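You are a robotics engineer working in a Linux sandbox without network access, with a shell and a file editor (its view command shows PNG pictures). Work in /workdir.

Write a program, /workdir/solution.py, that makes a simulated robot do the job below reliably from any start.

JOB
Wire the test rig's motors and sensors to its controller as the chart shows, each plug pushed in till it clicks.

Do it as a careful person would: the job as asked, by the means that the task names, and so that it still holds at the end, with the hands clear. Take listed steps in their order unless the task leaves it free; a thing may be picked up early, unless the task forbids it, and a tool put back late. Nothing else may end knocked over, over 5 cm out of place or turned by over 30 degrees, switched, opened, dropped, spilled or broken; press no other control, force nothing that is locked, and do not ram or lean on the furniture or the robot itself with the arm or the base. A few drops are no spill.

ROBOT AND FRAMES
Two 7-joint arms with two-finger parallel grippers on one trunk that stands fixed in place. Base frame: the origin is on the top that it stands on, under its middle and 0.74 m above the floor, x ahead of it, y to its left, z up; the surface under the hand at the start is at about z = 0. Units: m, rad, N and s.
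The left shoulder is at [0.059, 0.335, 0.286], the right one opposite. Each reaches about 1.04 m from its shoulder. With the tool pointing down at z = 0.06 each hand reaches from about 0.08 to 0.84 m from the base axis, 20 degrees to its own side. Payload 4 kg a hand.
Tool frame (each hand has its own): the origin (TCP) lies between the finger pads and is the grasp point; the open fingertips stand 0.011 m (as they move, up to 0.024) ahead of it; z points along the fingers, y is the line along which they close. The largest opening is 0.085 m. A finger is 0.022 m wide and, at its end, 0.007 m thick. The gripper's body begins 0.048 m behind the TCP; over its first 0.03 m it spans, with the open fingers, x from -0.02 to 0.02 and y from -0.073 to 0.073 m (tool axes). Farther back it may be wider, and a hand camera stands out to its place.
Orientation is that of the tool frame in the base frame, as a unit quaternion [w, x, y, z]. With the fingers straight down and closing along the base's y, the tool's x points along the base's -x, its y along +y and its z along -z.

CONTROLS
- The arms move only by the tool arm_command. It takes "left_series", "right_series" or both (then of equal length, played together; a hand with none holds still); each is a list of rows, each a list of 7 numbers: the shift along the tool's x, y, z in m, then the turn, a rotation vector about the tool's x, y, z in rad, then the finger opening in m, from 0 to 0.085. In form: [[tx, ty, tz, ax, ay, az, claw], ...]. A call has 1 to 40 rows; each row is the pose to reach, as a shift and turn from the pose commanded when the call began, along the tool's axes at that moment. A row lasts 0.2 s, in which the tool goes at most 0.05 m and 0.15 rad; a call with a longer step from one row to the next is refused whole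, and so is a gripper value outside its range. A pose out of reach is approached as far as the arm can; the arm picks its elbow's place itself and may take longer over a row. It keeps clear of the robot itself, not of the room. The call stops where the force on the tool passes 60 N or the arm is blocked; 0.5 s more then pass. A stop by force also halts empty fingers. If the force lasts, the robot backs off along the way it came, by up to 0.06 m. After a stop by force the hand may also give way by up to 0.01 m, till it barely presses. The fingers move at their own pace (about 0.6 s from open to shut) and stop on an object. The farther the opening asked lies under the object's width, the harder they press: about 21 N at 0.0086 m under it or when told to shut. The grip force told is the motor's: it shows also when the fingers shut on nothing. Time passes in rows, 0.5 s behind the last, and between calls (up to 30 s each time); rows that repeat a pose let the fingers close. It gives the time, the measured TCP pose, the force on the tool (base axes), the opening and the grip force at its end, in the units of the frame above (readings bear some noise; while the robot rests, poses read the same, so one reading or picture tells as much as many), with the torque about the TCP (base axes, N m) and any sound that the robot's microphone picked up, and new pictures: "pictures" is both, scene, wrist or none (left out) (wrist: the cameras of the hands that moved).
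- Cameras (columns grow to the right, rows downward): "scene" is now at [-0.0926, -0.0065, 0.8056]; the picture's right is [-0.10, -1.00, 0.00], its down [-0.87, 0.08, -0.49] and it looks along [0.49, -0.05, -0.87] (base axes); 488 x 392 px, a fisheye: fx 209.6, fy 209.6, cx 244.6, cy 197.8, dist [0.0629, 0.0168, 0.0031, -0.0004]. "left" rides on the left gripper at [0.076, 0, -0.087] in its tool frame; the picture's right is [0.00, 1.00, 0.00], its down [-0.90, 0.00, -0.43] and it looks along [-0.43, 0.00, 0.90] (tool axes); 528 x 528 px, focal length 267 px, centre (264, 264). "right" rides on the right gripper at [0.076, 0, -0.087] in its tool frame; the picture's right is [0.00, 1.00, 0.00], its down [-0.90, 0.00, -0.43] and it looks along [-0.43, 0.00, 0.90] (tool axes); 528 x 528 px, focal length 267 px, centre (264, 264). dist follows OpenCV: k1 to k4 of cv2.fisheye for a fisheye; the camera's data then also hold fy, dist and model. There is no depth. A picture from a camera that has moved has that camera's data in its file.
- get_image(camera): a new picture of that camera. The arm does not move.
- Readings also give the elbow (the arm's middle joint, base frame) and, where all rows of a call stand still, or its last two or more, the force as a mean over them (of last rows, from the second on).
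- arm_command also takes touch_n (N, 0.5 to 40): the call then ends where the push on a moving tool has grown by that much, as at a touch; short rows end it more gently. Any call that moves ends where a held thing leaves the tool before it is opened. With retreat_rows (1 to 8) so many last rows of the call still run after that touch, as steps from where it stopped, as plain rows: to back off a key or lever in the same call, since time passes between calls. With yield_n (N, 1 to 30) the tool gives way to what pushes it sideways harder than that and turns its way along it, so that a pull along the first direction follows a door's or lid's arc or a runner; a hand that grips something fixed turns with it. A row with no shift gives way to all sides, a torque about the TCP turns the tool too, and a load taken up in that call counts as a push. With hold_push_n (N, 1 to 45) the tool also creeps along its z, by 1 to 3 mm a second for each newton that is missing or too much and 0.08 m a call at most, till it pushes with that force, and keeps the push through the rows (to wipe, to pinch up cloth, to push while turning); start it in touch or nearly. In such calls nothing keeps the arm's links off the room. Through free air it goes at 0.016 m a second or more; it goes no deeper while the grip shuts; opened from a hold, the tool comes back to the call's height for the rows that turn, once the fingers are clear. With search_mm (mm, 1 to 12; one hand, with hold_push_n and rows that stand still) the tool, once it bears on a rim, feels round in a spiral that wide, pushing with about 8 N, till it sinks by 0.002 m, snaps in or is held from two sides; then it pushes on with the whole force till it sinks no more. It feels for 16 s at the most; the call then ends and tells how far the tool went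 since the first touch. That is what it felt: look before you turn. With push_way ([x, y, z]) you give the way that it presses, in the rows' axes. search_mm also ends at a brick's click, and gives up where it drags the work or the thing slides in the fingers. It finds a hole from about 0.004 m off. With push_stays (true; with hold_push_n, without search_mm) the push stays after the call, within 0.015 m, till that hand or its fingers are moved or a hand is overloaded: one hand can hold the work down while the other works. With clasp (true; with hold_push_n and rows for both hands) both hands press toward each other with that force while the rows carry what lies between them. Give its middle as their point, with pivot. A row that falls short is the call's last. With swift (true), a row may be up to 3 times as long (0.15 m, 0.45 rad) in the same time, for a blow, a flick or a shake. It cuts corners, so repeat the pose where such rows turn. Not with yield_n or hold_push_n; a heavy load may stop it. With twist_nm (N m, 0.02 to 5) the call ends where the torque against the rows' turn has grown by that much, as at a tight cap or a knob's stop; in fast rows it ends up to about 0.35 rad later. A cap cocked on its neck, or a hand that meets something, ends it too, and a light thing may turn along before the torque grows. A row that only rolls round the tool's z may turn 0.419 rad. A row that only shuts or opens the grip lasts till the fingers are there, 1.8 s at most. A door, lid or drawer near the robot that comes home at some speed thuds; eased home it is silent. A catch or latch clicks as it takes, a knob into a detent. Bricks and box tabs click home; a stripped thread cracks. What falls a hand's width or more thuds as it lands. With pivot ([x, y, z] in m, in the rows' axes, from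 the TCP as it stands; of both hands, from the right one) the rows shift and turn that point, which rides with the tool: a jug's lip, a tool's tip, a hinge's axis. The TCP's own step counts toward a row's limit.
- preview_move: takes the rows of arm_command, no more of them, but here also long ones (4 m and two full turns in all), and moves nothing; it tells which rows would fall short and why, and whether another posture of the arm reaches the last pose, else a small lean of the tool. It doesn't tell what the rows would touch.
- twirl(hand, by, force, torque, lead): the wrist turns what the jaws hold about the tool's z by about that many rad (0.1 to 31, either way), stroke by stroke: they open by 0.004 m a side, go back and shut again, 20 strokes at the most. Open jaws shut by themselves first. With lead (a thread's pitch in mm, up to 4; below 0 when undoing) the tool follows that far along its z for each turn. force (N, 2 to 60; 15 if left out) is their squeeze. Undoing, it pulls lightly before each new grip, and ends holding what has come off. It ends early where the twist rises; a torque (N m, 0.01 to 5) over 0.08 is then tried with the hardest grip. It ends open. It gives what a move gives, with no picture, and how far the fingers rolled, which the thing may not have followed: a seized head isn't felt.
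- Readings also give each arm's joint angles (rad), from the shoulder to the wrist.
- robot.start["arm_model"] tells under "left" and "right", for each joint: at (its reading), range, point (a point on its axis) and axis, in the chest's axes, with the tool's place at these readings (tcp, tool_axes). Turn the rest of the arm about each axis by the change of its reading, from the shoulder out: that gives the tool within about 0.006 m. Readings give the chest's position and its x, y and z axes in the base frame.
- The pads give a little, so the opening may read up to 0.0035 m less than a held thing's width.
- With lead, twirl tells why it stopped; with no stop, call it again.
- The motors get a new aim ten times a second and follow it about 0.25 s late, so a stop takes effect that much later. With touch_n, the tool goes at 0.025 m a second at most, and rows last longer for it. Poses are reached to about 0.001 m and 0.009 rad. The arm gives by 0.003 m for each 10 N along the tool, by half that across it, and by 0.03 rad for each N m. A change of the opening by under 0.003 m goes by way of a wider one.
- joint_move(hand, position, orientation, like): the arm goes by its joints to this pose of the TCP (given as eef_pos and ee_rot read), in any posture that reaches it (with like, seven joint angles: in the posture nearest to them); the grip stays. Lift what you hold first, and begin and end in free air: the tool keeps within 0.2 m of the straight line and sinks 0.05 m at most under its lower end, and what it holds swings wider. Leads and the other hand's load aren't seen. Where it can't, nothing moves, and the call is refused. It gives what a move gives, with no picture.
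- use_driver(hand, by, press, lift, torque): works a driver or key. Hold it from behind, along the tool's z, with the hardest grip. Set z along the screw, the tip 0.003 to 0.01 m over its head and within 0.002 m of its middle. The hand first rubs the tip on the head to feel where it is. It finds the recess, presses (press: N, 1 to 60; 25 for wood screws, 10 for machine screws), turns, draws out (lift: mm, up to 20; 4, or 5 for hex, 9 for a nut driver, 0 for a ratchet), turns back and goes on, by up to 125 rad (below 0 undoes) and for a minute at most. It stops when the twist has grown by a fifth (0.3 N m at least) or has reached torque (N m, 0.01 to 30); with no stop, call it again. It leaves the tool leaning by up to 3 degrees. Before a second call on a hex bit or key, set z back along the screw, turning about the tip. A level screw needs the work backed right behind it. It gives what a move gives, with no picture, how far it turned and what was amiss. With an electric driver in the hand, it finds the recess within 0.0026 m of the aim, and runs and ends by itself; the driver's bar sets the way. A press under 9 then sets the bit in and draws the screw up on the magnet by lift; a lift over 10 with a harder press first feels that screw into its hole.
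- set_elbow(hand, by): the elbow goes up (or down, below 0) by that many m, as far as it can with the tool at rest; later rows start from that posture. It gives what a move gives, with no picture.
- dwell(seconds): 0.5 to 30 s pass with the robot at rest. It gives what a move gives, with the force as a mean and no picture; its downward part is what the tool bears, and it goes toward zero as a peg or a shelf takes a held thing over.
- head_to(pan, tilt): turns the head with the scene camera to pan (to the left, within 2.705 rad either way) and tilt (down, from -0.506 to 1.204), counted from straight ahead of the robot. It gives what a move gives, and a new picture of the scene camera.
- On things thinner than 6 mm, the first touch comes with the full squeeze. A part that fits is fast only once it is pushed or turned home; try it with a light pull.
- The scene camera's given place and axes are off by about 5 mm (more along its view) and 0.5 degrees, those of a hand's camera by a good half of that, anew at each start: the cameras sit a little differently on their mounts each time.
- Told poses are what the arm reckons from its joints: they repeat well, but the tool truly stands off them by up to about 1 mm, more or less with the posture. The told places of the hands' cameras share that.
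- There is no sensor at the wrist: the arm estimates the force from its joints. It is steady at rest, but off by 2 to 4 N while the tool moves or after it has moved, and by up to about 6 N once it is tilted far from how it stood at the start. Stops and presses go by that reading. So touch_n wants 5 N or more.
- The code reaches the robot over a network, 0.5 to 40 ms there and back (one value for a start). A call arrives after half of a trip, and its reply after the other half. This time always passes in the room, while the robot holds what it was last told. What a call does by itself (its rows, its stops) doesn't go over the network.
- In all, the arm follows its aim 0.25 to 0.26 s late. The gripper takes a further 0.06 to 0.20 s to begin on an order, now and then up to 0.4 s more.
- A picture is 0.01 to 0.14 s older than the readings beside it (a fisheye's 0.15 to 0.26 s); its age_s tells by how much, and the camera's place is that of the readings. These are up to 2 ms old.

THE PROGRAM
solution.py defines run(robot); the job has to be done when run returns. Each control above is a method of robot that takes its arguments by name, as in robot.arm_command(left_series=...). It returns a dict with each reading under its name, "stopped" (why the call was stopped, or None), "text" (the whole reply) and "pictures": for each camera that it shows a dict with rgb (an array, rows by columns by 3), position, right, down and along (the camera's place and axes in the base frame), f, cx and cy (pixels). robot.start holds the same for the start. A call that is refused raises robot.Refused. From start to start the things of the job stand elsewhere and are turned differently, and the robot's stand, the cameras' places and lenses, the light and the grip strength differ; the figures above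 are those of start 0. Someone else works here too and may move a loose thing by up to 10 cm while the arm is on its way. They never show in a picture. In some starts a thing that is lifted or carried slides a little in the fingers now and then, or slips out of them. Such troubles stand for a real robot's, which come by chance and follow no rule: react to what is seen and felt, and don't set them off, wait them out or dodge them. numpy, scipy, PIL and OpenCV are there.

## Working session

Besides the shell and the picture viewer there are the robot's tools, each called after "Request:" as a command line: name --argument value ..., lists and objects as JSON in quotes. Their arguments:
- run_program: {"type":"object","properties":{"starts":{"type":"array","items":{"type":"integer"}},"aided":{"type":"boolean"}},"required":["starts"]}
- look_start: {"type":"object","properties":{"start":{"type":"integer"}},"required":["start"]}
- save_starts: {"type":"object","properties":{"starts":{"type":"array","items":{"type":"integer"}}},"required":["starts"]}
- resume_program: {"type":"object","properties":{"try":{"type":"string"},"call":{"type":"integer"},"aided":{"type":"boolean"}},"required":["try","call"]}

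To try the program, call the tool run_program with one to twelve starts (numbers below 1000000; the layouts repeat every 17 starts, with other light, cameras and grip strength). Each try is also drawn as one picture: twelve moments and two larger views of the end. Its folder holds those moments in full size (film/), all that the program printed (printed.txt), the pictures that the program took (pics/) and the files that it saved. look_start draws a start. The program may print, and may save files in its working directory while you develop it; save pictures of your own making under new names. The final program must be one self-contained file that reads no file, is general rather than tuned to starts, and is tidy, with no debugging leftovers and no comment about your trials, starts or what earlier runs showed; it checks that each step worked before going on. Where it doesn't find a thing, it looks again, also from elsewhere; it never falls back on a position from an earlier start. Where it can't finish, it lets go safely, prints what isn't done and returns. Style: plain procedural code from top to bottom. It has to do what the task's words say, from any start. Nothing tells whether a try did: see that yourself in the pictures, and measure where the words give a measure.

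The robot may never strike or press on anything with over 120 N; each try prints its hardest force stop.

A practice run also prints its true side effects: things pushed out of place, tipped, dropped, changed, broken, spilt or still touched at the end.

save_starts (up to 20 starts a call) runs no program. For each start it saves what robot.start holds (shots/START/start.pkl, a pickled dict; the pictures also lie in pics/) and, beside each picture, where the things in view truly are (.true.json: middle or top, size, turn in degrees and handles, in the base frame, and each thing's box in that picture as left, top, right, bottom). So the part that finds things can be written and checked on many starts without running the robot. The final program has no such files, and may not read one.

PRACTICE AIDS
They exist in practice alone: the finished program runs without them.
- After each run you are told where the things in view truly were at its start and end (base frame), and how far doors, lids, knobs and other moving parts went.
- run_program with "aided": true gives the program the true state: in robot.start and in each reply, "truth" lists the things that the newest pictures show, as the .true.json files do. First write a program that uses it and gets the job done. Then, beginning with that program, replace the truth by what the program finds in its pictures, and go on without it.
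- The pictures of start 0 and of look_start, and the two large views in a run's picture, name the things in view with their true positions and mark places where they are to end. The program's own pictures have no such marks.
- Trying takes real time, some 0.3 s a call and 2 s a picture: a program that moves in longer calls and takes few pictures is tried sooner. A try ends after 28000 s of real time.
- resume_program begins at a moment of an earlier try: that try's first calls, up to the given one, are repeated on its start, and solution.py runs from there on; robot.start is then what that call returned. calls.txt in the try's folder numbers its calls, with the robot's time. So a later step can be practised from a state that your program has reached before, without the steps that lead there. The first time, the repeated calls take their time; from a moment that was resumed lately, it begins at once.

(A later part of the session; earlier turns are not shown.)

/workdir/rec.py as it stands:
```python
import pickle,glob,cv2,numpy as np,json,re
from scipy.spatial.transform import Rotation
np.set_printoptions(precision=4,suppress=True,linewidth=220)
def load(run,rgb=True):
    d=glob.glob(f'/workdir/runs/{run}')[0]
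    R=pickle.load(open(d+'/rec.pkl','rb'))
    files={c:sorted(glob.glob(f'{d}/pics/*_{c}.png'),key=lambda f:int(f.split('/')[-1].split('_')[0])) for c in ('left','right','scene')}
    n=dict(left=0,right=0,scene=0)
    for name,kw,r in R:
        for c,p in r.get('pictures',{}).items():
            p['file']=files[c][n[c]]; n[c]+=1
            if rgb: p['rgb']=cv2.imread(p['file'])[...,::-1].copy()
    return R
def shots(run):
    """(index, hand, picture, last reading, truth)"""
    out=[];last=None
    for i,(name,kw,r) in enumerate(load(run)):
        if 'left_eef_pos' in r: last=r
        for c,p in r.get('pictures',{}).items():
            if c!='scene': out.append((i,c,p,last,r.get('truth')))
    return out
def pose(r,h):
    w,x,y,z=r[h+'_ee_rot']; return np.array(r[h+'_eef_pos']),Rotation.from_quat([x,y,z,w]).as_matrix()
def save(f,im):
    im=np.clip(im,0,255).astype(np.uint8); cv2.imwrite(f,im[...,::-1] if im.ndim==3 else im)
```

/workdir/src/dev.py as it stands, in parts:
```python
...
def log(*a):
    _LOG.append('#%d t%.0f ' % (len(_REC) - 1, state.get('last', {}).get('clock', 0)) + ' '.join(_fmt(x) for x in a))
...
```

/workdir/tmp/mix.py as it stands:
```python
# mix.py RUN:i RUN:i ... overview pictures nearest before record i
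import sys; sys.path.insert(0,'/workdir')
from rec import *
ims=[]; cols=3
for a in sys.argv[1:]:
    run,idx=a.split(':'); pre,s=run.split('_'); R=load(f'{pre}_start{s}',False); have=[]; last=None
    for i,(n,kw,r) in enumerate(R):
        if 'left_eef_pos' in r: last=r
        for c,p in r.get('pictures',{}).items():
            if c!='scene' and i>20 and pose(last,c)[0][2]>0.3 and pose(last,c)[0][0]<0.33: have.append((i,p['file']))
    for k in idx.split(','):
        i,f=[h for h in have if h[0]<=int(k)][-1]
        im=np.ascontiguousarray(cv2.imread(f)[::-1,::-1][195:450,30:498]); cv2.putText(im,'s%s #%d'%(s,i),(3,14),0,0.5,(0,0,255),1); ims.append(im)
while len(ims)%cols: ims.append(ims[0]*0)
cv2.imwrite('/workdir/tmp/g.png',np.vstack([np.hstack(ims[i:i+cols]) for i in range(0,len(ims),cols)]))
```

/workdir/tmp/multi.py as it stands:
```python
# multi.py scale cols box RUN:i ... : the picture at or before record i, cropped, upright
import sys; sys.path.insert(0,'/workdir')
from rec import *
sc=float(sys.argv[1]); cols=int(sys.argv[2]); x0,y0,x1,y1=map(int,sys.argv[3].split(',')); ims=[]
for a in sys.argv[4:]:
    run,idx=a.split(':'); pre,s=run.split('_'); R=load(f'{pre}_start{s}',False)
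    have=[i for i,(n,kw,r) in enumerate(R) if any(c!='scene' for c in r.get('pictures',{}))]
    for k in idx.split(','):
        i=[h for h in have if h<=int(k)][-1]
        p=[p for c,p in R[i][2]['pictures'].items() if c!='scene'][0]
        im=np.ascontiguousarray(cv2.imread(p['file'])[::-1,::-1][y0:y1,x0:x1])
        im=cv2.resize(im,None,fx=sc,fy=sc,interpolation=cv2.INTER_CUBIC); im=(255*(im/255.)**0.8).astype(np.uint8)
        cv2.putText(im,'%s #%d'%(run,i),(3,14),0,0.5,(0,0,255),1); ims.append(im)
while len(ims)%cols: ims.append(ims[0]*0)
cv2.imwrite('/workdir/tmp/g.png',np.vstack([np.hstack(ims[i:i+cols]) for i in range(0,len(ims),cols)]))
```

View /workdir/tmp/g.png

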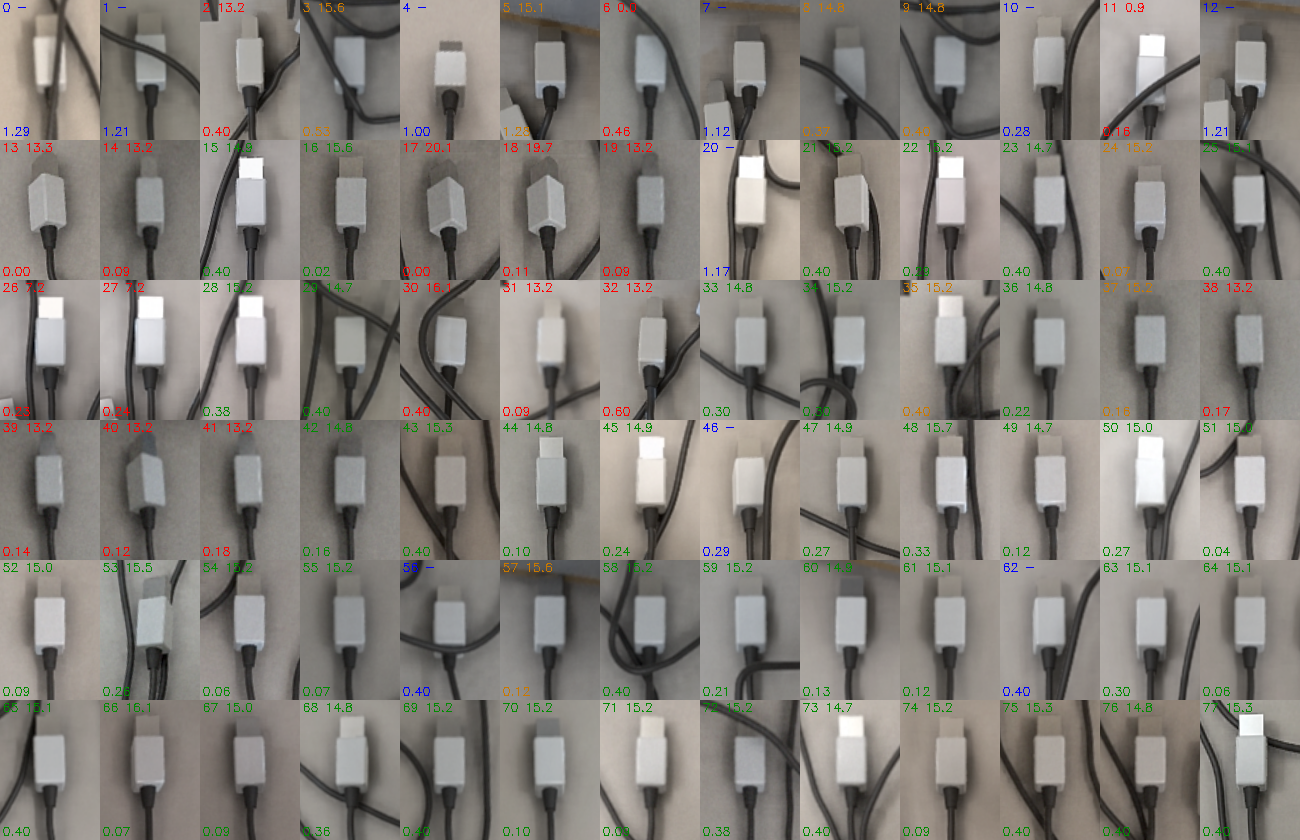

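```bash
cd /workdir && python tmp/lg.py 016_start20 150 460; python tmp/mix.py 016_20:177,200,232,262,296,340
```

```text
#153 insert right [.276 .265] 1.36 p .08 r . s .186 c 1.90 T | p.72T | ok
#177 insert left [.259 -.17] -1.39 p .08 r . s .067 c .188 T | tot [20.9 24.7] .88 . | cl .223 | fit .4 -.08 4.1 | carry stopped [.297 -.024 .093] .015 [1.10 -1.80 -1.60] | FAIL
#197 shift left [.264 -.171] -1.42 p .08 r . s .067 c .96 T [.174 -.141] -2.01 | tot [29.0 29.0] .8 . | cl .339
#217 insert left [.207 -.156] -1.83 p .08 r . s .067 c . T | 4/5 | 4/5 | 4/5 | 3/5 | tot [21.4 23.3] .73 . | fit 1.20 .36 3.1 | unfit hold .362 | fit 2.40 .28 3.4 | p1.50F | s.276 | p.376F | s-.85 | p-2.25F | FAIL
#255 shift left [.24 -.133] -2.01 by:boot p .08 r . s .067 c 1.38 T [.18 -.103] -1.85 | board [.476 9.3] 2.01 | tot [13.7 21.0] 3.0 . | cl 1.40
#261 shift left [.25 .09 .002] -1.91 by:cable p . r . s .067 c 1.91 T [.24 -.088] -1.57 | tot [23.4 24.7] 2.90 . | gap 0.0027 tips 0.0006
#275 shift left [.241 -.114] -2.25 by:boot p .08 r . s .067 c 1.17 T [.106 -.054] -2.48 | tot [18.8 26.9] 2.84 . | cl none
#281 shift left [.231 .081 .002] -1.78 by:cable p . r . s .067 c 1.63 T [.257 .02] -1.68 | tot [22.7 26.6] 3.1 . | gap 0.0024 tips 0.0010
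#296 insert left [.269 .021] -1.34 p .08 r . s .067 c . T | tot [25.4 25.4] 4.3 . | gap 0.0201 tips 0.0050
#307 insert left [.267 .021] -1.37 p .08 r . s .067 c .8 T | tot [25.3 25.3] 4.4 . | gap 0.0133 tips 0.0041 | fit -1.20 .08 3.3 | unfit hold .08 | gap 0.0197 tips 0.0033
#328 shift left [.261 .018] -1.42 by:boot p .08 r . s .067 c .84 T [.276 .108] -.344 | board [.469 9.3] 1.49 | tot [25.5 25.5] 4.3 . | cl .366 | gap 0.0116 tips 0.0044
#339 insert left [.26 .017] -1.37 p .08 r . s .067 c 1.60 T | board [.472 9.3] 1.71 | tot [25.9 25.9] 3.9 . | gap 0.0197 tips 0.0048
#350 shift left [.222 .06 .002] -.257 by:cable p . r . s .067 c 1.53 T [.288 .105] -.66 | board [.477 9.3] 2.09 | tot [25.7 25.7] 4.1 . | gap 0.0031 tips 0.0007
#364 insert left [.265 .113] -.91 p .08 r . s .067 c . T | board [.49 9.3] 2.97 | tot [21.8 24.2] 5.5 . | gap 0.0197 tips 0.0049
#376 shift left [.264 .11] -.92 by:boot p .08 r . s .067 c .63 T [.294 .14] -.445 | board [.476 9.3] 2.01 | tot [23.1 25.4] 4.4 . | gap 0.0122 tips 0.0042
#390 insert left [.266 .114] -.88 p .08 r . s .067 c .8 T | board [.483 9.3] 2.47 | tot [23.0 25.1] 4.7 . | gap 0.0133 tips 0.0047 | fit 2.20 -.06 3.3 | unfit hold -.065 | turn_over [left, [.281 .159] yaw:-.339}] -> T
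#408 insert left [.287 .159] -.346 p .08 r . s .067 c .018 T | tot [16.9 21.0] 8.7 . | gap 0.0133 tips 0.0046 | unfit hold .043 | turn_over [left, [.287 .099] yaw:-.72}] -> T
```

View /workdir/tmp/g.png

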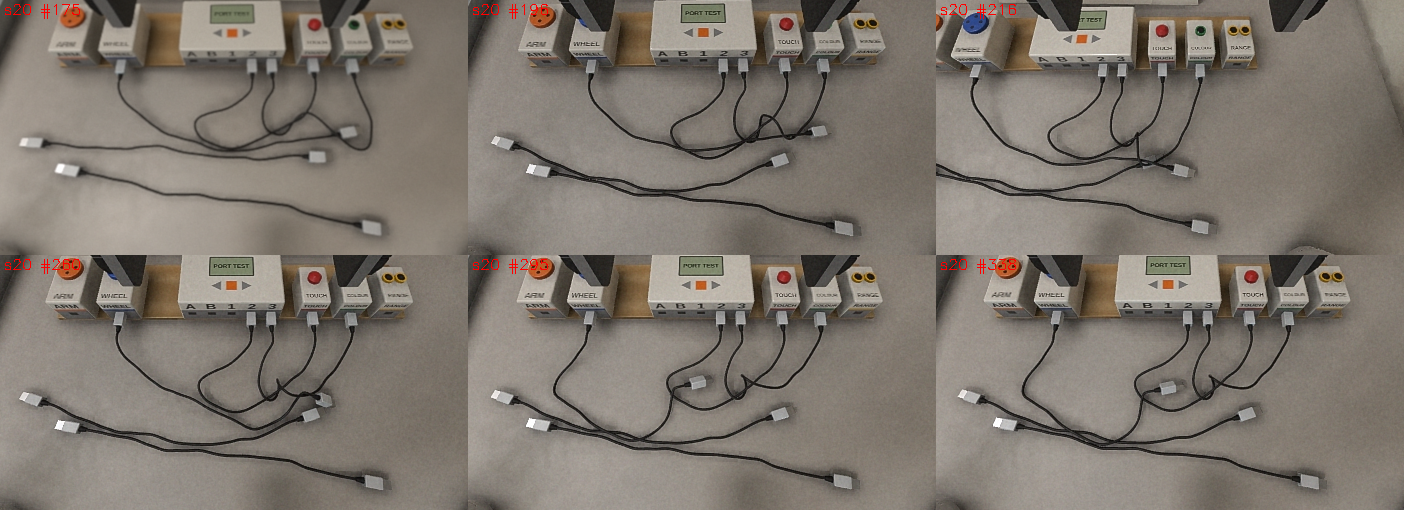

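```bash
cd /workdir && for d in runs/01[0-6]_*; do r=$(basename $d); [ -f $d/log.txt ] && python tmp/lg.py $r 2>/dev/null | grep -A1 'turn_over\|gap 0.013\|gap 0.01[789]\|gap 0.02' | grep -v '^--' | sed -e 's/ | tot [^|]*//' -e 's/ | board [^|]*//' | cut -c1-210 | sed "s/^/${r:1:2}_${r:9} /"; done | grep -v '^16_20'
```

```text
12_13 #227 shift left [.178 .026] -2.57 p .08 r . s .067 c .51 F [.133 .026] -2.80| cl .17 | gap 0.0132 tips 0.0054 | turn_over [left, [.133 .026] yaw:-2.80}] -> T
12_13 #242 insert left [.128 .023] -2.73 p .08 r . s .067 c .152 T| gap 0.0132 tips 0.0048 | unfit hold | turn_over [left, [.158 -.022] yaw:-1.99}] -> T
12_13 #261 insert left [.159 -.023] -2.07 p .08 r . s .067 c .018 T| gap 0.0132 tips 0.0048 | fit 1.80 .08 2.74 | unfit hold | turn_over [left, [.099 .022] yaw:-2.99}] -> F
12_13 #276 insert left [.107 .022] -2.92 p .08 r . s .067 c .125 T| gap 0.0132 tips 0.0043 | fit 1.20 -.08 3.5 | unfit hold | turn_over [left, [.092 .067] yaw:2.78}] -> F | *out of reach*(row 16: joint 6, 7 at its en
12_13 #311 shift left [.095 .064] 3.1 p . r . s .067 c .489 T [.11 .018] -2.49 | 2/3 | 2/3 | 2/3 | 2/3| no reach insert left [.095 .064] yaw:3.1 sure:.88} .08 . left hand wou..(row 5: joint 6, 7 at its end (1 is at t
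12_13 #329 insert left [.106 .017] -2.58 p .08 r . s .067 c .045 T| gap 0.0132 tips 0.0048 | unfit hold | turn_over [left, [.166 -.043] yaw:-1.54}] -> T
12_13 #345 insert left [.166 -.044] -1.87 p .08 r . s .067 c . T| gap 0.0132 tips 0.0046 | fit 1.20 .12 2.78 | unfit hold | turn_over [left, [.106 .016] yaw:-3.1}] -> F
12_13 #363 insert left [.113 .015] -2.95 p .08 r . s .067 c .143 T| cl .179 | gap 0.0132 tips 0.0047 | fit 2.40 -.08 3.4 | unfit hold | turn_over [left, [.173 -.045] yaw:-1.65}] -> T
12_13 #379 insert left [.17 -.047] -1.90 p .08 r . s .067 c . T| gap 0.0132 tips 0.0053 | fit .2 .18 2.77 | unfit hold | turn_over [left, [.11 -.002] yaw:-2.92}] -> T
12_13 #395 insert left [.109 .006] -2.75 p .08 r . s .067 c .08 T| cl .161 | p.072T | ok
16_27 #171 insert right [.251 .215] 1.54 p .08 r . s .188 c 1.47 T | gap 0.0133 tips 0.0045 | fit . .14 3.2 | unfit hold .141 | gap 0.0133 tips 0.0048 | unfit hold -.037 | turn_over [right, [.221 .185] yaw:1.77}] -> 
16_27 #200 insert right [.22 .191] 1.75 p .08 r . s .188 c 1.20 T | p-.53T | ok
16_30 #331 insert right [.297 .093] 1.48 p .08 r -.22 s .065 c .92 T | 7/5| gap 0.0132 tips 0.0055 | fit -3.4 .34 2.84 | unfit hold .342 | cl 1.25 | gap 0.0132 tips 0.0063 | fit 1.20 .18 3.1 | unfit hold .191 | turn_
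16_30 #356 insert right [.272 .11] 1.12 p .08 r . s .065 c . T | 6/5| gap 0.0132 tips 0.0046 | fit .6 .14 2.69 | unfit hold .135 | gap 0.0132 tips 0.0040 | fit .2 .12 2.76 | unfit hold .12 | turn_over [right, [.272 .
16_30 #381 insert left [.284 .089] .51 p .08 r . s .065 c .339 T | 6/5| cl .6 | gap 0.0132 tips 0.0055 | fit .6 .26 3.00 | unfit hold .261 | cl .4 | gap 0.0132 tips 0.0063 | fit 1.80 .16 3.0 | unfit hold .157 | turn_
16_30 #407 insert left [.326 .075] .015 p .18 r . s .065 c .221 T | 7/5| cl 1.28 | fit 1.60 .22 4.3 | carry stopped [.319 .075 .034] .015 [-.9 -.3 -1.70] | FAIL
```

```bash
cd /workdir && python tmp/lg.py 016_start30 120 480 | sed -e 's/ | tot [^|]*//' | cut -c1-260; python tmp/mix.py 016_30:164,180,203,240,275,330,365,407,470
```

```text
p-.338T | ok
#140 insert right [.246 .221] 1.71 p .08 r . s .184 c 2.02 T | rim 13.4 | s4.8 | p3.6F | s-.73 | ok
#164 shift left [.258 -.113 .002] -1.60 by:cable p . r . s .065 c 1.60 T [.167 -.14] -2.08| cl .335 | gap 0.0029 tips 0.0006 | *thud*
#178 insert left [.148 -.109] -1.44 p .08 r . s .065 c .223 T | 12/5| cl .312 | fit 2.60 -.24 3.1 | unfit hold -.241
#203 insert left [.236 -.11] -1.01 p .08 r .1 s .065 c .422 T | board [-111.0 -1.58] 14.8| cl .4 | gap 0.0161 tips 0.0058 | carry stopped [.233 -.106 .046] .016 [-1.30 .2 -.8] | gap 0.0161 | FAIL
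#220 shift left [.233 -.107] -.98 p .08 r . s .065 c .85 T [.263 .072] .254| gap 0.0156 tips 0.0053
#234 shift left [.274 .02 .002] -.147 by:cable p . r . s .065 c 9.3 T [.256 .088] -.424 | 6/5| cl 5.6 | gap 0.0029 tips 0.0010 | *pop* | carry stopped [.267 .025 .026] .003 [-6.3 1.10 .6] | fit 3.2 . 4.4 | p-.284F | p-.405]g | fit -8.8 .02 3.4 | p3.3F | p-.04]
#304 shift left [.275 .027 .002] -.28 by:cable p . r . s .065 c 2.98 T [.287 .065] -.499 | 6/5| gap 0.0032 tips 0.0011 | *thud*
#322 insert right [.299 .102] 1.41 p .08 r -.22 s .065 c .248 T | 7/5| cl 1.17
#331 insert right [.297 .093] 1.48 p .08 r -.22 s .065 c .92 T | 7/5| gap 0.0132 tips 0.0055 | fit -3.4 .34 2.84 | unfit hold .342 | cl 1.25 | gap 0.0132 tips 0.0063 | fit 1.20 .18 3.1 | unfit hold .191 | turn_over [right, [.267 .153] yaw:.55}] -> F
#356 insert right [.272 .11] 1.12 p .08 r . s .065 c . T | 6/5| gap 0.0132 tips 0.0046 | fit .6 .14 2.69 | unfit hold .135 | gap 0.0132 tips 0.0040 | fit .2 .12 2.76 | unfit hold .12 | turn_over [right, [.272 .155] yaw:.373}] -> F
#381 insert left [.284 .089] .51 p .08 r . s .065 c .339 T | 6/5| cl .6 | gap 0.0132 tips 0.0055 | fit .6 .26 3.00 | unfit hold .261 | cl .4 | gap 0.0132 tips 0.0063 | fit 1.80 .16 3.0 | unfit hold .157 | turn_over [left, [.269 .164] yaw:.5}] -> F
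#407 insert left [.326 .075] .015 p .18 r . s .065 c .221 T | 7/5| cl 1.28 | fit 1.60 .22 4.3 | carry stopped [.319 .075 .034] .015 [-.9 -.3 -1.70] | FAIL
#424 shift left [.291 .093] .438 by:boot p .08 r . s .065 c .91 T [.261 .123] .166 | 7/5| cl .312 | gap 0.0079 tips 0.0055
#438 shift left [.315 .068] -.091 p .08 r . s .065 c .83 T [.27 .173] .69 | 7/5| cl 1.21
#448 shift right [.315 .067] -.045 by:boot p .08 r -.1 s .065 c 1.20 T [.27 .172] .69 | 7/5| cl 1.27
#458 insert left [.314 .065] -.106 p .08 r -.1 s .065 c .87 T | 7/5| cl 1.12
#467 shift left [.315 .068] -.106 by:boot p .08 r . s .065 c 1.92 T [.27 .173] .69 | 6/5| cl 1.37
```

View /workdir/tmp/g.png

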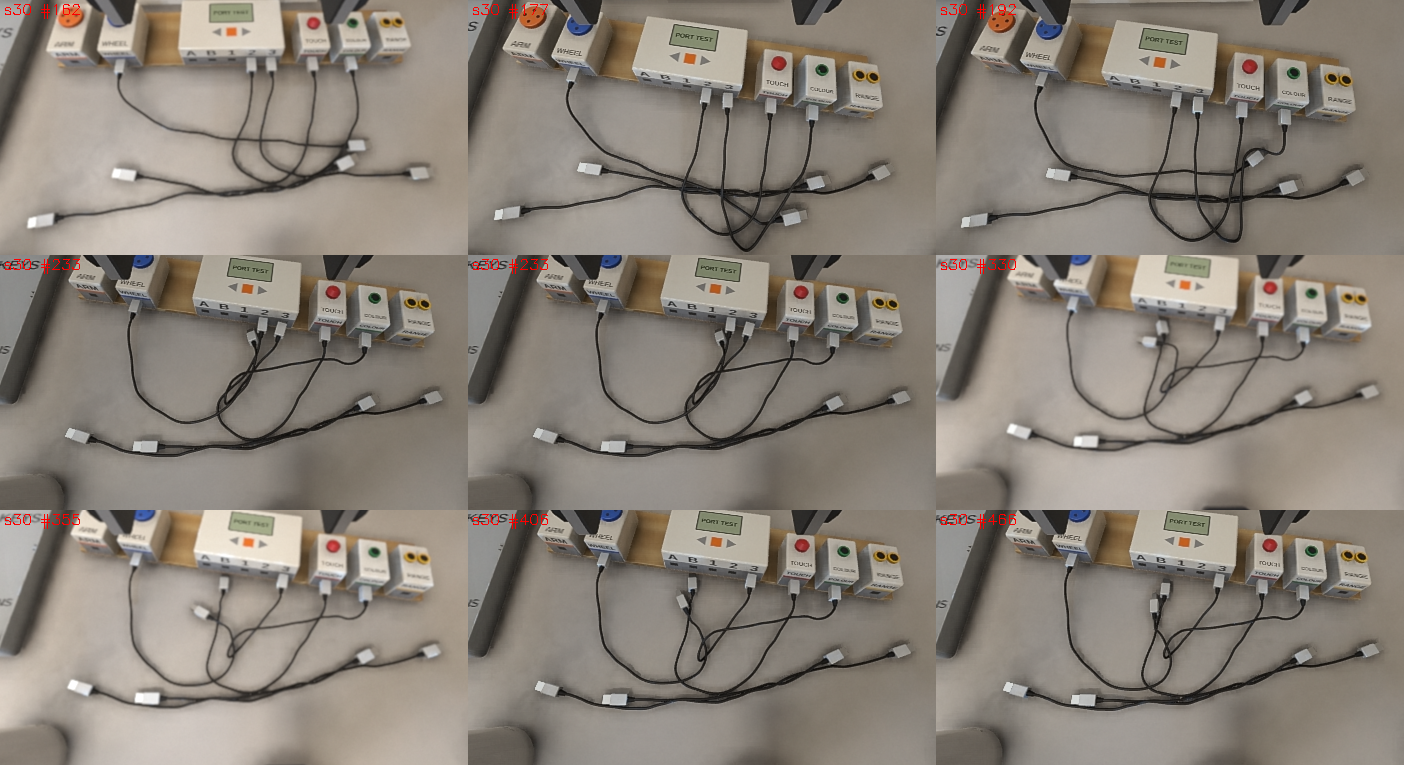

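```bash
cd /workdir && cat > tmp/order.py <<'E'
import sys,re,glob,os
N={0.265:'ARM',0.185:'WHL',0.066:'A',0.033:'B',0.0:'1',-0.033:'2',-0.066:'3',-0.135:'TCH',-0.2:'COL',-0.265:'RNG'}
for d in sorted(sum((glob.glob('/workdir/runs/%s_*'%a) for a in sys.argv[1:]),[]),key=lambda d:(int(d.split('start')[1])%17,d)):
    if not os.path.exists(d+'/log.txt'): continue
    out=[];cur=None;marks='';ok=0
    for l in open(d+'/log.txt'):
        m=re.match(r'#(\d+) t\d+ PLAN (\w+).* socket (\S+)',l)
        if m:
            cur=N[min(N,key=lambda k:abs(k-float(m.group(3))))]
            marks+='i' if m.group(2)=='insert' else 'c' if 'by:cable' in l else 'b' if 'by:boot' in l else 's'
        if 'carry stopped' in l: marks+='!'
        if 'turn_over' in l: marks+='T'
        if "pop" in l and 'arm_command' in l: marks+='P'
        if 'END True' in l: out.append(cur+('' if marks=='i' else '('+marks+')')); marks=''; ok+=1
        t=re.match(r'#(\d+) t(\d+)',l)
        if t: T=t.group(2)
    b=os.path.basename(d); s=int(b[9:])
    print('L%-2d %s_%-3d'%(s%17,b[1:3],s),ok,T+'s',' '.join(out),('.. %s(%s)'%(cur,marks)) if marks else '')
E
python tmp/order.py 012 015 016
```

```text
L0  15_0   10 505s WHL A COL 3 ARM B TCH 2 RNG 1 
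L1  16_18  5 769s COL 3 WHL(si) A(si) TCH .. 2(iiibbbbcbbbbbbbb)
L2  15_2   10 534s WHL A COL 3 TCH 2 ARM B RNG 1 
L3  12_3   10 539s COL 3(bi) TCH 2 RNG 1 WHL A ARM B 
L3  16_20  5 759s COL 3(bi) TCH 2 WHL .. A(i!sibcbciibicibiTiT)
L4  12_4   9 506s COL(si) 3 TCH 2 RNG 1 WHL A B 
L4  15_4   10 1005s COL 3(ccccci) WHL(ci) A TCH 2 RNG 1 ARM(ciiibiiiiiiiiii) B 
L4  16_21  10 702s COL 3(icci) WHL(ci) A TCH 2(i!si!si) ARM B RNG 1 
L5  12_5   10 604s COL 3(bibi) TCH 2 RNG 1 WHL A ARM B 
L5  16_22  10 605s COL 3(bi) WHL A(ii) TCH 2 ARM B(bi) RNG 1 
L6  12_6   11 766s COL 3 TCH 2 RNG(ii) 1 WHL A(bci) ARM B(ib!i!s!cP!i!i) A(c!b!i) 
L6  16_23  10 544s COL 3 TCH 2 WHL A(ci) ARM B(ibi) RNG 1 
L7  15_7   10 731s COL(s!si) 3 WHL A(bi) TCH 2 ARM B RNG(scsiiii) 1 
L7  16_24  10 700s COL(s!si) 3 WHL A(bi) TCH 2 ARM B RNG(sciii) 1 
L8  12_8   10 676s WHL A(ii) COL 3(ibi) TCH 2 ARM B RNG 1 
L8  15_8   10 544s WHL A(si) COL 3 TCH 2 ARM B RNG 1 
L9  16_26  10 538s COL 3 WHL A TCH 2(bci) ARM B RNG 1 
L10 12_10  10 785s COL 3(ccccci) TCH(ci) 2 1 RNG(ssbsi) WHL A ARM(si) B 
L10 15_10  10 649s COL 3(ccccci) WHL(ci) A TCH 2 ARM B RNG(si) 1 
L10 16_27  10 672s COL 3(cci) TCH 2 WHL(bciTi) A ARM B RNG(si) 1 
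L11 15_11  10 526s COL 3(si) WHL A TCH 2 ARM B RNG(si) 1 
L12 12_12  0 170s  .. COL(i)
L12 15_12  10 571s COL 3 WHL A TCH 2(ibi) RNG(bi) 1 ARM(si) B 
L12 16_29  10 657s COL 3(si) WHL A TCH 2 RNG(ibi) 1 ARM(ci!si) B 
L13 12_13  10 830s COL 3 TCH 2 RNG 1 WHL A(scsTiTiTiTsTiTiTiTiTi) B ARM 
L13 16_30  5 792s COL 3 TCH 2 WHL .. A(cii!scP!ciiTiTiTi!bsbib)
L14 12_14  10 546s COL 3(sbi) 2 TCH 1 RNG WHL A ARM B 
L14 15_14  10 529s COL 3(si) WHL A TCH 2 ARM B RNG 1 
L15 12_15  10 698s WHL A COL 3(bic!ici) TCH 2(ibi) RNG 1 ARM(ibci) B 
L15 15_15  10 654s WHL A COL 3(ibci) TCH 2(ibi) RNG 1(ibiibi) ARM B 
L15 16_32  10 563s COL(sii) 3 WHL A(bi) TCH 2 RNG 1 ARM B 
L16 12_16  10 493s COL 3 TCH 2 RNG 1 WHL A B ARM 
L16 16_33  10 475s COL 3 TCH 2 WHL A ARM B RNG 1 
```

```bash
cd /workdir && awk -F'[# ]' '$2>=234 && $2<=322' runs/016_start30/log.txt | cut -c1-230 | grep -v 'empty .* False'; for d in runs/01[56]_*; do python - $d <<'E'
import sys,re
L=open(sys.argv[1]+'/log.txt').read().split('\n'); n=0;m=0
for a,b in zip(L,L[1:]):
    if ' survey ' in b and ' survey ' not in a:
        m+=1; n+=' board ' not in a and ' empty ' not in a
print(sys.argv[1][5:],n,m,end='; ')
E
done
```

```text
#234 t433 PLAN shift left {at:[0.2735 0.0196 0.002 ] yaw:-0.1473 by:cable} p 0.0000 r 0.0000 socket 0.0650 cost 9.3451 True {at:[0.2562 0.0881 0.0065] yaw:-0.4243}
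#236 t440 close look {at:[0.274  0.0231 0.002 ] yaw:-0.2073 by:cable} 5.5804
#239 t444 gap 0.0029 tips 0.0010
#240 arm_command stopped=stopped in row 2 (left hand): the force on the tool changed by as much as was asked; the commanded pose now lies on the row's line, as far along as the tool got | heard: pop | stopped in row 2 (left hand):
#240 t445 carry stopped [0.2668 0.0248 0.0265] 0.0029 [-6.3  1.1  0.6]
#260 t478 hold fit 3.2000 0.0000 4.3963
#261 t480 press 0.0070 -0.2004 -0.2837 False
#264 t482 press_again [{left:0.1837 hue:[-0.3742 -0.4049] glyph:arr(400,) filled:True known:[[{at:[0.1404 0.1799 0.0065] yaw:1.5558 sure:1.0000}, 12.0000], [{at:[ 0.2001 -0.1453  0.0 -> False
#269 t489 hold fit -8.8000 0.0200 3.3966
#270 t490 press 0.0070 11.3380 3.3417 False
#273 t493 press_again [{left:-0.0342 hue:[-0.0381 -0.0397] glyph:arr(400,) filled:True known:[]}] -> False
#278 t497 hold fit -4.6000 -0.0200 3.4441
#279 t499 press 0.0070 8.0618 1.5686 False
#282 t501 press_again [{left:-0.0670 hue:[-0.0276 -0.0315] glyph:arr(400,) filled:True known:[]}] -> False
#287 t507 hold fit 3.4000 -0.0200 3.9952
#288 t508 press 0.0070 0.0585 -0.0403 False
#291 t511 press_again [{left:-0.1362 hue:[0.6772 0.0132] glyph:arr(400,) filled:True known:[]}] -> False
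#296 t517 hold fit 2.8000 -0.0600 3.8774
#297 t518 press 0.0070 1.6027 0.2041 False
#300 t521 press_again [{left:-0.2013 hue:[-0.3384  0.3189] glyph:arr(400,) filled:True known:[]}] -> False
#303 t525 board [-2.4716  1.8553] 0.4523
#303 t525 survey 6 of 5
#303 t525 totals [28.5594 28.5594] 1.1648 0.0000
#304 t525 PLAN shift left {at:[0.2748 0.0272 0.002 ] yaw:-0.2797 by:cable} p 0.0000 r 0.0000 socket 0.0650 cost 2.9759 True {at:[0.2874 0.065  0.0065] yaw:-0.4989}
#306 t530 close look {at:[0.2745 0.0262 0.002 ] yaw:-0.3997 by:cable} 0.0000
#312 t537 gap 0.0032 tips 0.0011
#319 arm_command stopped=None | heard: thud
#320 t549 board [-4.4666 -0.1396] 1.3224
#320 t549 survey 7 of 5
#320 t549 totals [25.4425 27.3304] 2.3808 0.0000
#322 t556 PLAN insert right {at:[0.2988 0.1019 0.0065] yaw:1.4058 sure:0.9609} p 0.0800 r -0.2200 socket 0.0650 cost 0.2482 True None
015_start0 0 11; 015_start10 0 18; 015_start11 0 13; 015_start12 0 15; 015_start14 0 12; 015_start15 0 21; 015_start2 0 12; 015_start4 0 31; 015_start7 0 20; 015_start8 0 12; 016_start18 0 24; 016_start20 0 23; 016_start21 0 19; 016_start22 0 14; 016_start23 0 14; 016_start24 0 18; 016_start26 0 13; 016_start27 0 20; 016_start29 0 17; 016_start30 1 22; 016_start32 0 14; 016_start33 0 11; 
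```

```bash
cd /workdir && awk -F'[# ]' '$2>=217 && $2<=255' runs/016_start20/log.txt | cut -c1-200; python - <<'E'
from rec import *
R=load('016_start20',False)
for i in range(217,254):
    n,kw,r=R[i]
    if r.get('truth'):
        t=[x for x in r['truth'] if x['name']=='lead plug' and (x['centre'][2]>0.02 or abs(x['centre'][1]+0.16)<0.03) and abs(x['centre'][0]-0.37)>0 ]
        print(i,[(x['centre'],x['yaw'],x['tilt']) for x in t if not 0.0355<x['centre'][2]<0.0365 or 0.03<x['centre'][1]<0.12])
    elif 'left_eef_pos' in r: print(i,n,r['left_eef_pos'],r['left_finger_gap'],r['left_ft_force'],r.get('heard'))
E
python tmp/multi.py 1.5 4 154,130,374,400 016_20:221,226,231,234,239,240,241,243
```

```text
#217 t399 PLAN insert left {at:[ 0.2069 -0.156   0.0065] yaw:-1.8271 sure:0.8466} p 0.0800 r 0.0000 socket 0.0665 cost 0.0000 True None
#219 t407 close look {at:[ 0.2031 -0.1569  0.0065] yaw:-1.8121 sure:0.9631} 0.0982
#222 t411 gap 0.0150 tips 0.0049
#223 t411 hold fit 1.2000 0.3600 3.1447
#223 t411 unfit hold 0.3625
#228 t415 close look {at:[ 0.212  -0.1566  0.0065] yaw:-1.7221 sure:0.9038} 0.0536
#232 t420 gap 0.0150 tips 0.0065
#233 t420 hold fit 2.4000 0.2800 3.3570
#236 t435 gap 0.0153
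#238 t436 mouth [-0.  -1.5]
#238 t436 hold fit -0.2000 -0.0200 3.7221
#240 t439 entry True 8.0950 [-5.6  2.4  1.1]
#241 t440 press 0.0060 8.0950 1.4957 False
#242 arm_command stopped=stopped in row 3 (left hand): it sank and bears again, or is held from two sides; the commanded pose is now the measured one | the left tool went since the first touch: [0.000
#242 t446 search 0.2760
#243 t448 press 0.0090 0.2760 0.3760 False
#244 arm_command stopped=stopped in row 3 (left hand): it sank and bears again, or is held from two sides; the commanded pose is now the measured one | the left tool went since the first touch: [0.001
#244 t458 search -0.8480
#245 t459 press 0.0120 -0.8480 -2.2507 False
#245 t459 END False
#254 t484 board [0.4761 9.2654] 2.0124
#254 t484 survey 5 of 5
#254 t484 totals [13.7413 20.9715] 3.0074 0.0000
#255 t484 PLAN shift left {at:[ 0.2399 -0.1329  0.0065] yaw:-2.0098 sure:0.6952 by:boot} p 0.0800 r 0.0000 socket 0.0665 cost 1.3803 True {at:[ 0.1799 -0.1029  0.0065] yaw:-1.8543}
217 [([0.13, -0.181, 0.007], 171.0, 90), ([0.205, -0.152, 0.011], 167.0, 70)]
218 [([0.13, -0.181, 0.007], 171.0, 90), ([0.205, -0.152, 0.011], 167.0, 70)]
219 [([0.13, -0.181, 0.007], 171.0, 90), ([0.205, -0.152, 0.011], 167.0, 70)]
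220 [([0.13, -0.181, 0.007], 171.0, 90), ([0.205, -0.152, 0.011], 167.0, 70)]
221 [([0.13, -0.181, 0.007], 171.0, 90), ([0.205, -0.152, 0.011], 167.0, 70)]
222 [([0.13, -0.181, 0.007], 171.0, 90), ([0.205, -0.152, 0.011], 166.0, 70)]
223 [([0.13, -0.181, 0.007], 171.0, 90), ([0.205, -0.152, 0.011], 166.0, 70)]
224 [([0.13, -0.181, 0.007], 171.0, 90), ([0.208, -0.153, 0.011], 168.0, 71)]
225 [([0.13, -0.181, 0.007], 171.0, 90), ([0.211, -0.154, 0.011], 170.0, 71)]
226 [([0.13, -0.181, 0.007], 171.0, 90), ([0.213, -0.154, 0.011], 172.0, 72)]
227 [([0.13, -0.181, 0.007], 171.0, 90), ([0.213, -0.154, 0.011], 172.0, 72)]
228 [([0.13, -0.181, 0.007], 171.0, 90), ([0.213, -0.154, 0.011], 172.0, 72)]
229 [([0.13, -0.181, 0.007], 171.0, 90), ([0.213, -0.154, 0.011], 172.0, 72)]
230 [([0.13, -0.181, 0.007], 171.0, 90), ([0.213, -0.154, 0.011], 172.0, 72)]
231 [([0.13, -0.181, 0.007], 171.0, 90), ([0.213, -0.154, 0.011], 172.0, 72)]
232 [([0.13, -0.181, 0.007], 171.0, 90), ([0.213, -0.154, 0.011], 172.0, 72)]
233 [([0.13, -0.181, 0.007], 171.0, 90), ([0.213, -0.154, 0.011], 172.0, 72)]
234 [([0.13, -0.181, 0.007], 171.0, 90), ([0.213, -0.154, 0.011], 172.0, 72)]
235 [([0.13, -0.181, 0.007], 171.0, 90), ([0.215, -0.139, 0.074], 172.0, 72)]
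236 [([0.13, -0.181, 0.007], 171.0, 90), ([0.328, 0.079, 0.035], -90.0, 88)]
237 [([0.13, -0.181, 0.007], 171.0, 90), ([0.328, 0.079, 0.035], -90.0, 88)]
238 [([0.13, -0.181, 0.007], 171.0, 90), ([0.328, 0.079, 0.035], -90.0, 88)]
239 [([0.13, -0.181, 0.007], 171.0, 90), ([0.347, 0.079, 0.036], -89.0, 87)]
240 [([0.13, -0.181, 0.007], 171.0, 90), ([0.356, 0.079, 0.037], -89.0, 88)]
241 [([0.13, -0.181, 0.007], 171.0, 90), ([0.363, 0.079, 0.037], -89.0, 88)]
242 [([0.13, -0.181, 0.007], 171.0, 90), ([0.364, 0.081, 0.037], -89.0, 88)]
243 [([0.13, -0.181, 0.007], 171.0, 90), ([0.364, 0.081, 0.037], -89.0, 88)]
244 [([0.13, -0.181, 0.007], 171.0, 90), ([0.365, 0.082, 0.037], -90.0, 87)]
245 [([0.13, -0.181, 0.007], 171.0, 90), ([0.366, 0.082, 0.037], -89.0, 88)]
246 [([0.13, -0.181, 0.007], 171.0, 90), ([0.311, 0.082, 0.038], -90.0, 87)]
247 [([0.13, -0.181, 0.007], 171.0, 90), ([0.214, -0.154, 0.06], 172.0, 72)]
248 [([0.13, -0.181, 0.007], 171.0, 90), ([0.213, -0.154, 0.012], 172.0, 71)]
249 [([0.13, -0.181, 0.007], 171.0, 90)]
250 [([0.13, -0.181, 0.007], 171.0, 90)]
251 [([0.13, -0.181, 0.007], 171.0, 90)]
252 [([0.13, -0.181, 0.007], 171.0, 90)]
253 [([0.13, -0.181, 0.007], 171.0, 90)]
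```

View /workdir/tmp/g.png

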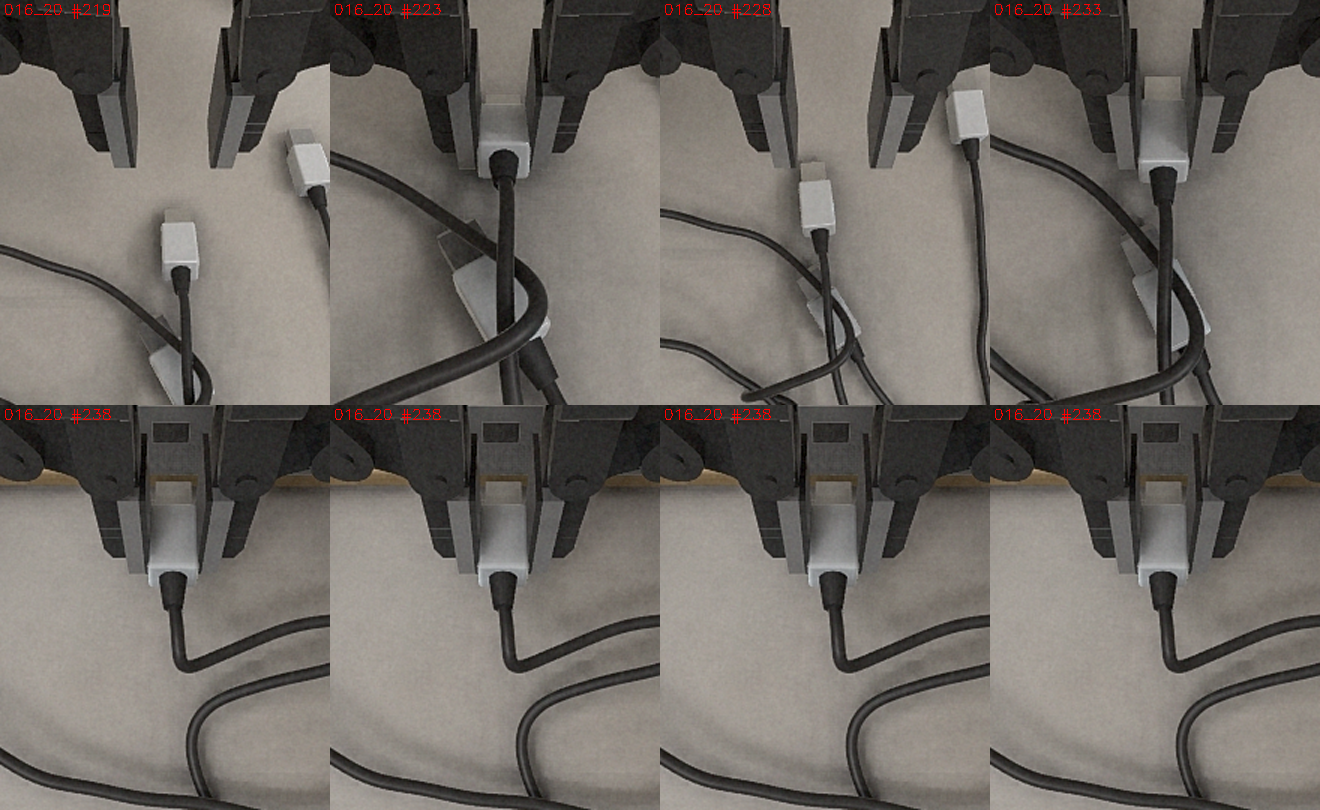

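```bash
cd /workdir && python - <<'E'
from rec import *
R=load('016_start20',False)
for i in list(range(236,250))+[254]:
    n,kw,r=R[i]
    t=[x for x in r.get('truth') or [] if x['name']=='lead plug' and x['centre'][2]>0.03]
    print(i,[(x['centre'][:2]) for x in t], r.get('left_eef_pos'),r.get('left_finger_gap'),r.get('left_ft_force'),r.get('left_ee_rot'),r.get('heard'))
print([ (x['name'],x.get('centre'),x.get('size'),x.get('yaw')) for x in R[254][2]['truth'] if 'lead' not in x['name']])
print(R[242][2]['text'][-600:]); print(R[244][2]['text'][-600:])
E
```

```text
236 [[0.363, 0.199], [0.328, 0.079], [0.366, -0.019], [0.367, -0.122], [0.366, -0.052], [0.366, -0.185]] [0.3278, 0.0787, 0.0551] 0.0153 [-1.4, 0.2, 0.9] [-0.003, -0.004, 1.0, -0.004] None
237 [[0.363, 0.199], [0.328, 0.079], [0.366, -0.019], [0.367, -0.122], [0.366, -0.052], [0.366, -0.185]] [0.3281, 0.0787, 0.0554] 0.0153 [-1.3, -0.8, 0.7] [-0.002, -0.004, 1.0, -0.003] None
238 [[0.363, 0.199], [0.328, 0.079], [0.366, -0.019], [0.367, -0.122], [0.366, -0.052], [0.366, -0.185]] None None None None None
239 [[0.363, 0.199], [0.347, 0.079], [0.366, -0.019], [0.367, -0.122], [0.366, -0.052], [0.366, -0.185]] [0.3467, 0.0786, 0.0561] 0.0153 [-2.3, 2.4, -1.5] [-0.007, -0.009, 1.0, 0.001] None
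240 [[0.363, 0.199], [0.356, 0.079], [0.366, -0.019], [0.367, -0.122], [0.366, -0.052], [0.366, -0.185]] [0.356, 0.0793, 0.057] 0.0153 [-5.6, 2.4, 1.1] [-0.005, -0.009, 1.0, 0.001] None
241 [[0.363, 0.199], [0.363, 0.079], [0.366, -0.019], [0.367, -0.121], [0.366, -0.052], [0.366, -0.185]] [0.3626, 0.0793, 0.0569] 0.015 [-4.9, 0.1, -0.1] [-0.004, -0.009, 1.0, 0.001] None
242 [[0.365, 0.2], [0.364, 0.081], [0.366, -0.018], [0.367, -0.12], [0.367, -0.051], [0.366, -0.184]] [0.3638, 0.0807, 0.0569] 0.015 [-0.4, 3.5, -0.5] [-0.003, -0.007, 1.0, -0.001] None
243 [[0.365, 0.2], [0.364, 0.081], [0.366, -0.018], [0.367, -0.12], [0.367, -0.051], [0.366, -0.184]] [0.3637, 0.0807, 0.0568] 0.015 [0.4, 3.6, -0.5] [-0.003, -0.008, 1.0, -0.001] None
244 [[0.366, 0.201], [0.365, 0.082], [0.367, -0.016], [0.368, -0.119], [0.368, -0.049], [0.366, -0.182]] [0.3649, 0.0824, 0.0574] 0.015 [0.1, 3.0, -1.2] [-0.007, -0.004, 1.0, -0.003] None
245 [[0.368, 0.202], [0.366, 0.082], [0.369, -0.016], [0.369, -0.118], [0.369, -0.049], [0.367, -0.182]] [0.3663, 0.0826, 0.0569] 0.015 [9.1, 1.0, -1.7] [-0.003, -0.005, 1.0, -0.004] None
246 [[0.368, 0.202], [0.311, 0.082], [0.369, -0.016], [0.369, -0.118], [0.369, -0.049], [0.367, -0.182]] [0.3116, 0.0817, 0.0578] 0.015 [1.3, 0.5, -0.8] [-0.007, -0.003, 1.0, -0.004] None
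247 [[0.368, 0.202], [0.214, -0.154], [0.369, -0.016], [0.369, -0.118], [0.369, -0.049], [0.367, -0.182]] [0.2128, -0.1596, 0.0793] 0.0153 [0.5, 3.3, 0.5] [-0.094, 0.748, 0.648, 0.109] None
248 [[0.368, 0.202], [0.369, -0.016], [0.369, -0.118], [0.369, -0.049], [0.367, -0.182]] [0.2122, -0.1597, 0.0317] 0.0153 [0.2, 0.8, 2.5] [-0.094, 0.748, 0.648, 0.109] None
249 [[0.368, 0.202], [0.369, -0.016], [0.369, -0.118], [0.369, -0.049], [0.367, -0.182]] [0.2122, -0.1597, 0.0318] 0.0231 [-1.0, 0.9, 2.7] [-0.093, 0.751, 0.645, 0.109] None
254 [[0.368, 0.202], [0.369, -0.016], [0.369, -0.118], [0.369, -0.049], [0.367, -0.182]] None None None None None
[('test rig', [0.439, 0.017, 0.043], [0.62, 0.12, 0.086], -90.0)]
0.57, -1.09]
right_ft_torque: [-0.12, 0.03, -0.12]
right_finger_gap: 0.0853
right_grip_force: 0.0
right_joint angles: [-0.787, 0.368, -1.737, 1.161, -2.262, -1.487, -0.691]
right_elbow: [0.154, -0.442, 0.6811]
left joints allow a turn about the tool's z of: [4.887, -2.269]
the left tool went since the first touch: [0.0009, 0.0015, 0.0001]
chest position: [-0.0, -0.0002, 0.2858]
chest axes: [[1.0, 0.0, 0.0], [0.0, 1.0, 0.0], [0.0, 0.0, 1.0]]
head pan, tilt: [0.051, 0.932]
stopped in row 3 (left hand): it sank and bears again, or is held from two sides; the commanded pose is now the measured one
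0.73, -0.82]
right_ft_torque: [-0.08, -0.1, -0.09]
right_finger_gap: 0.0853
right_grip_force: 0.1
right_joint angles: [-0.787, 0.368, -1.737, 1.161, -2.262, -1.487, -0.691]
right_elbow: [0.154, -0.442, 0.6811]
left joints allow a turn about the tool's z of: [4.887, -2.269]
the left tool went since the first touch: [0.0013, 0.0017, 0.0002]
chest position: [-0.0, -0.0002, 0.2858]
chest axes: [[1.0, 0.0, 0.0], [0.0, 1.0, 0.0], [0.0, 0.0, 1.0]]
head pan, tilt: [0.051, 0.932]
stopped in row 3 (left hand): it sank and bears again, or is held from two sides; the commanded pose is now the measured one
```

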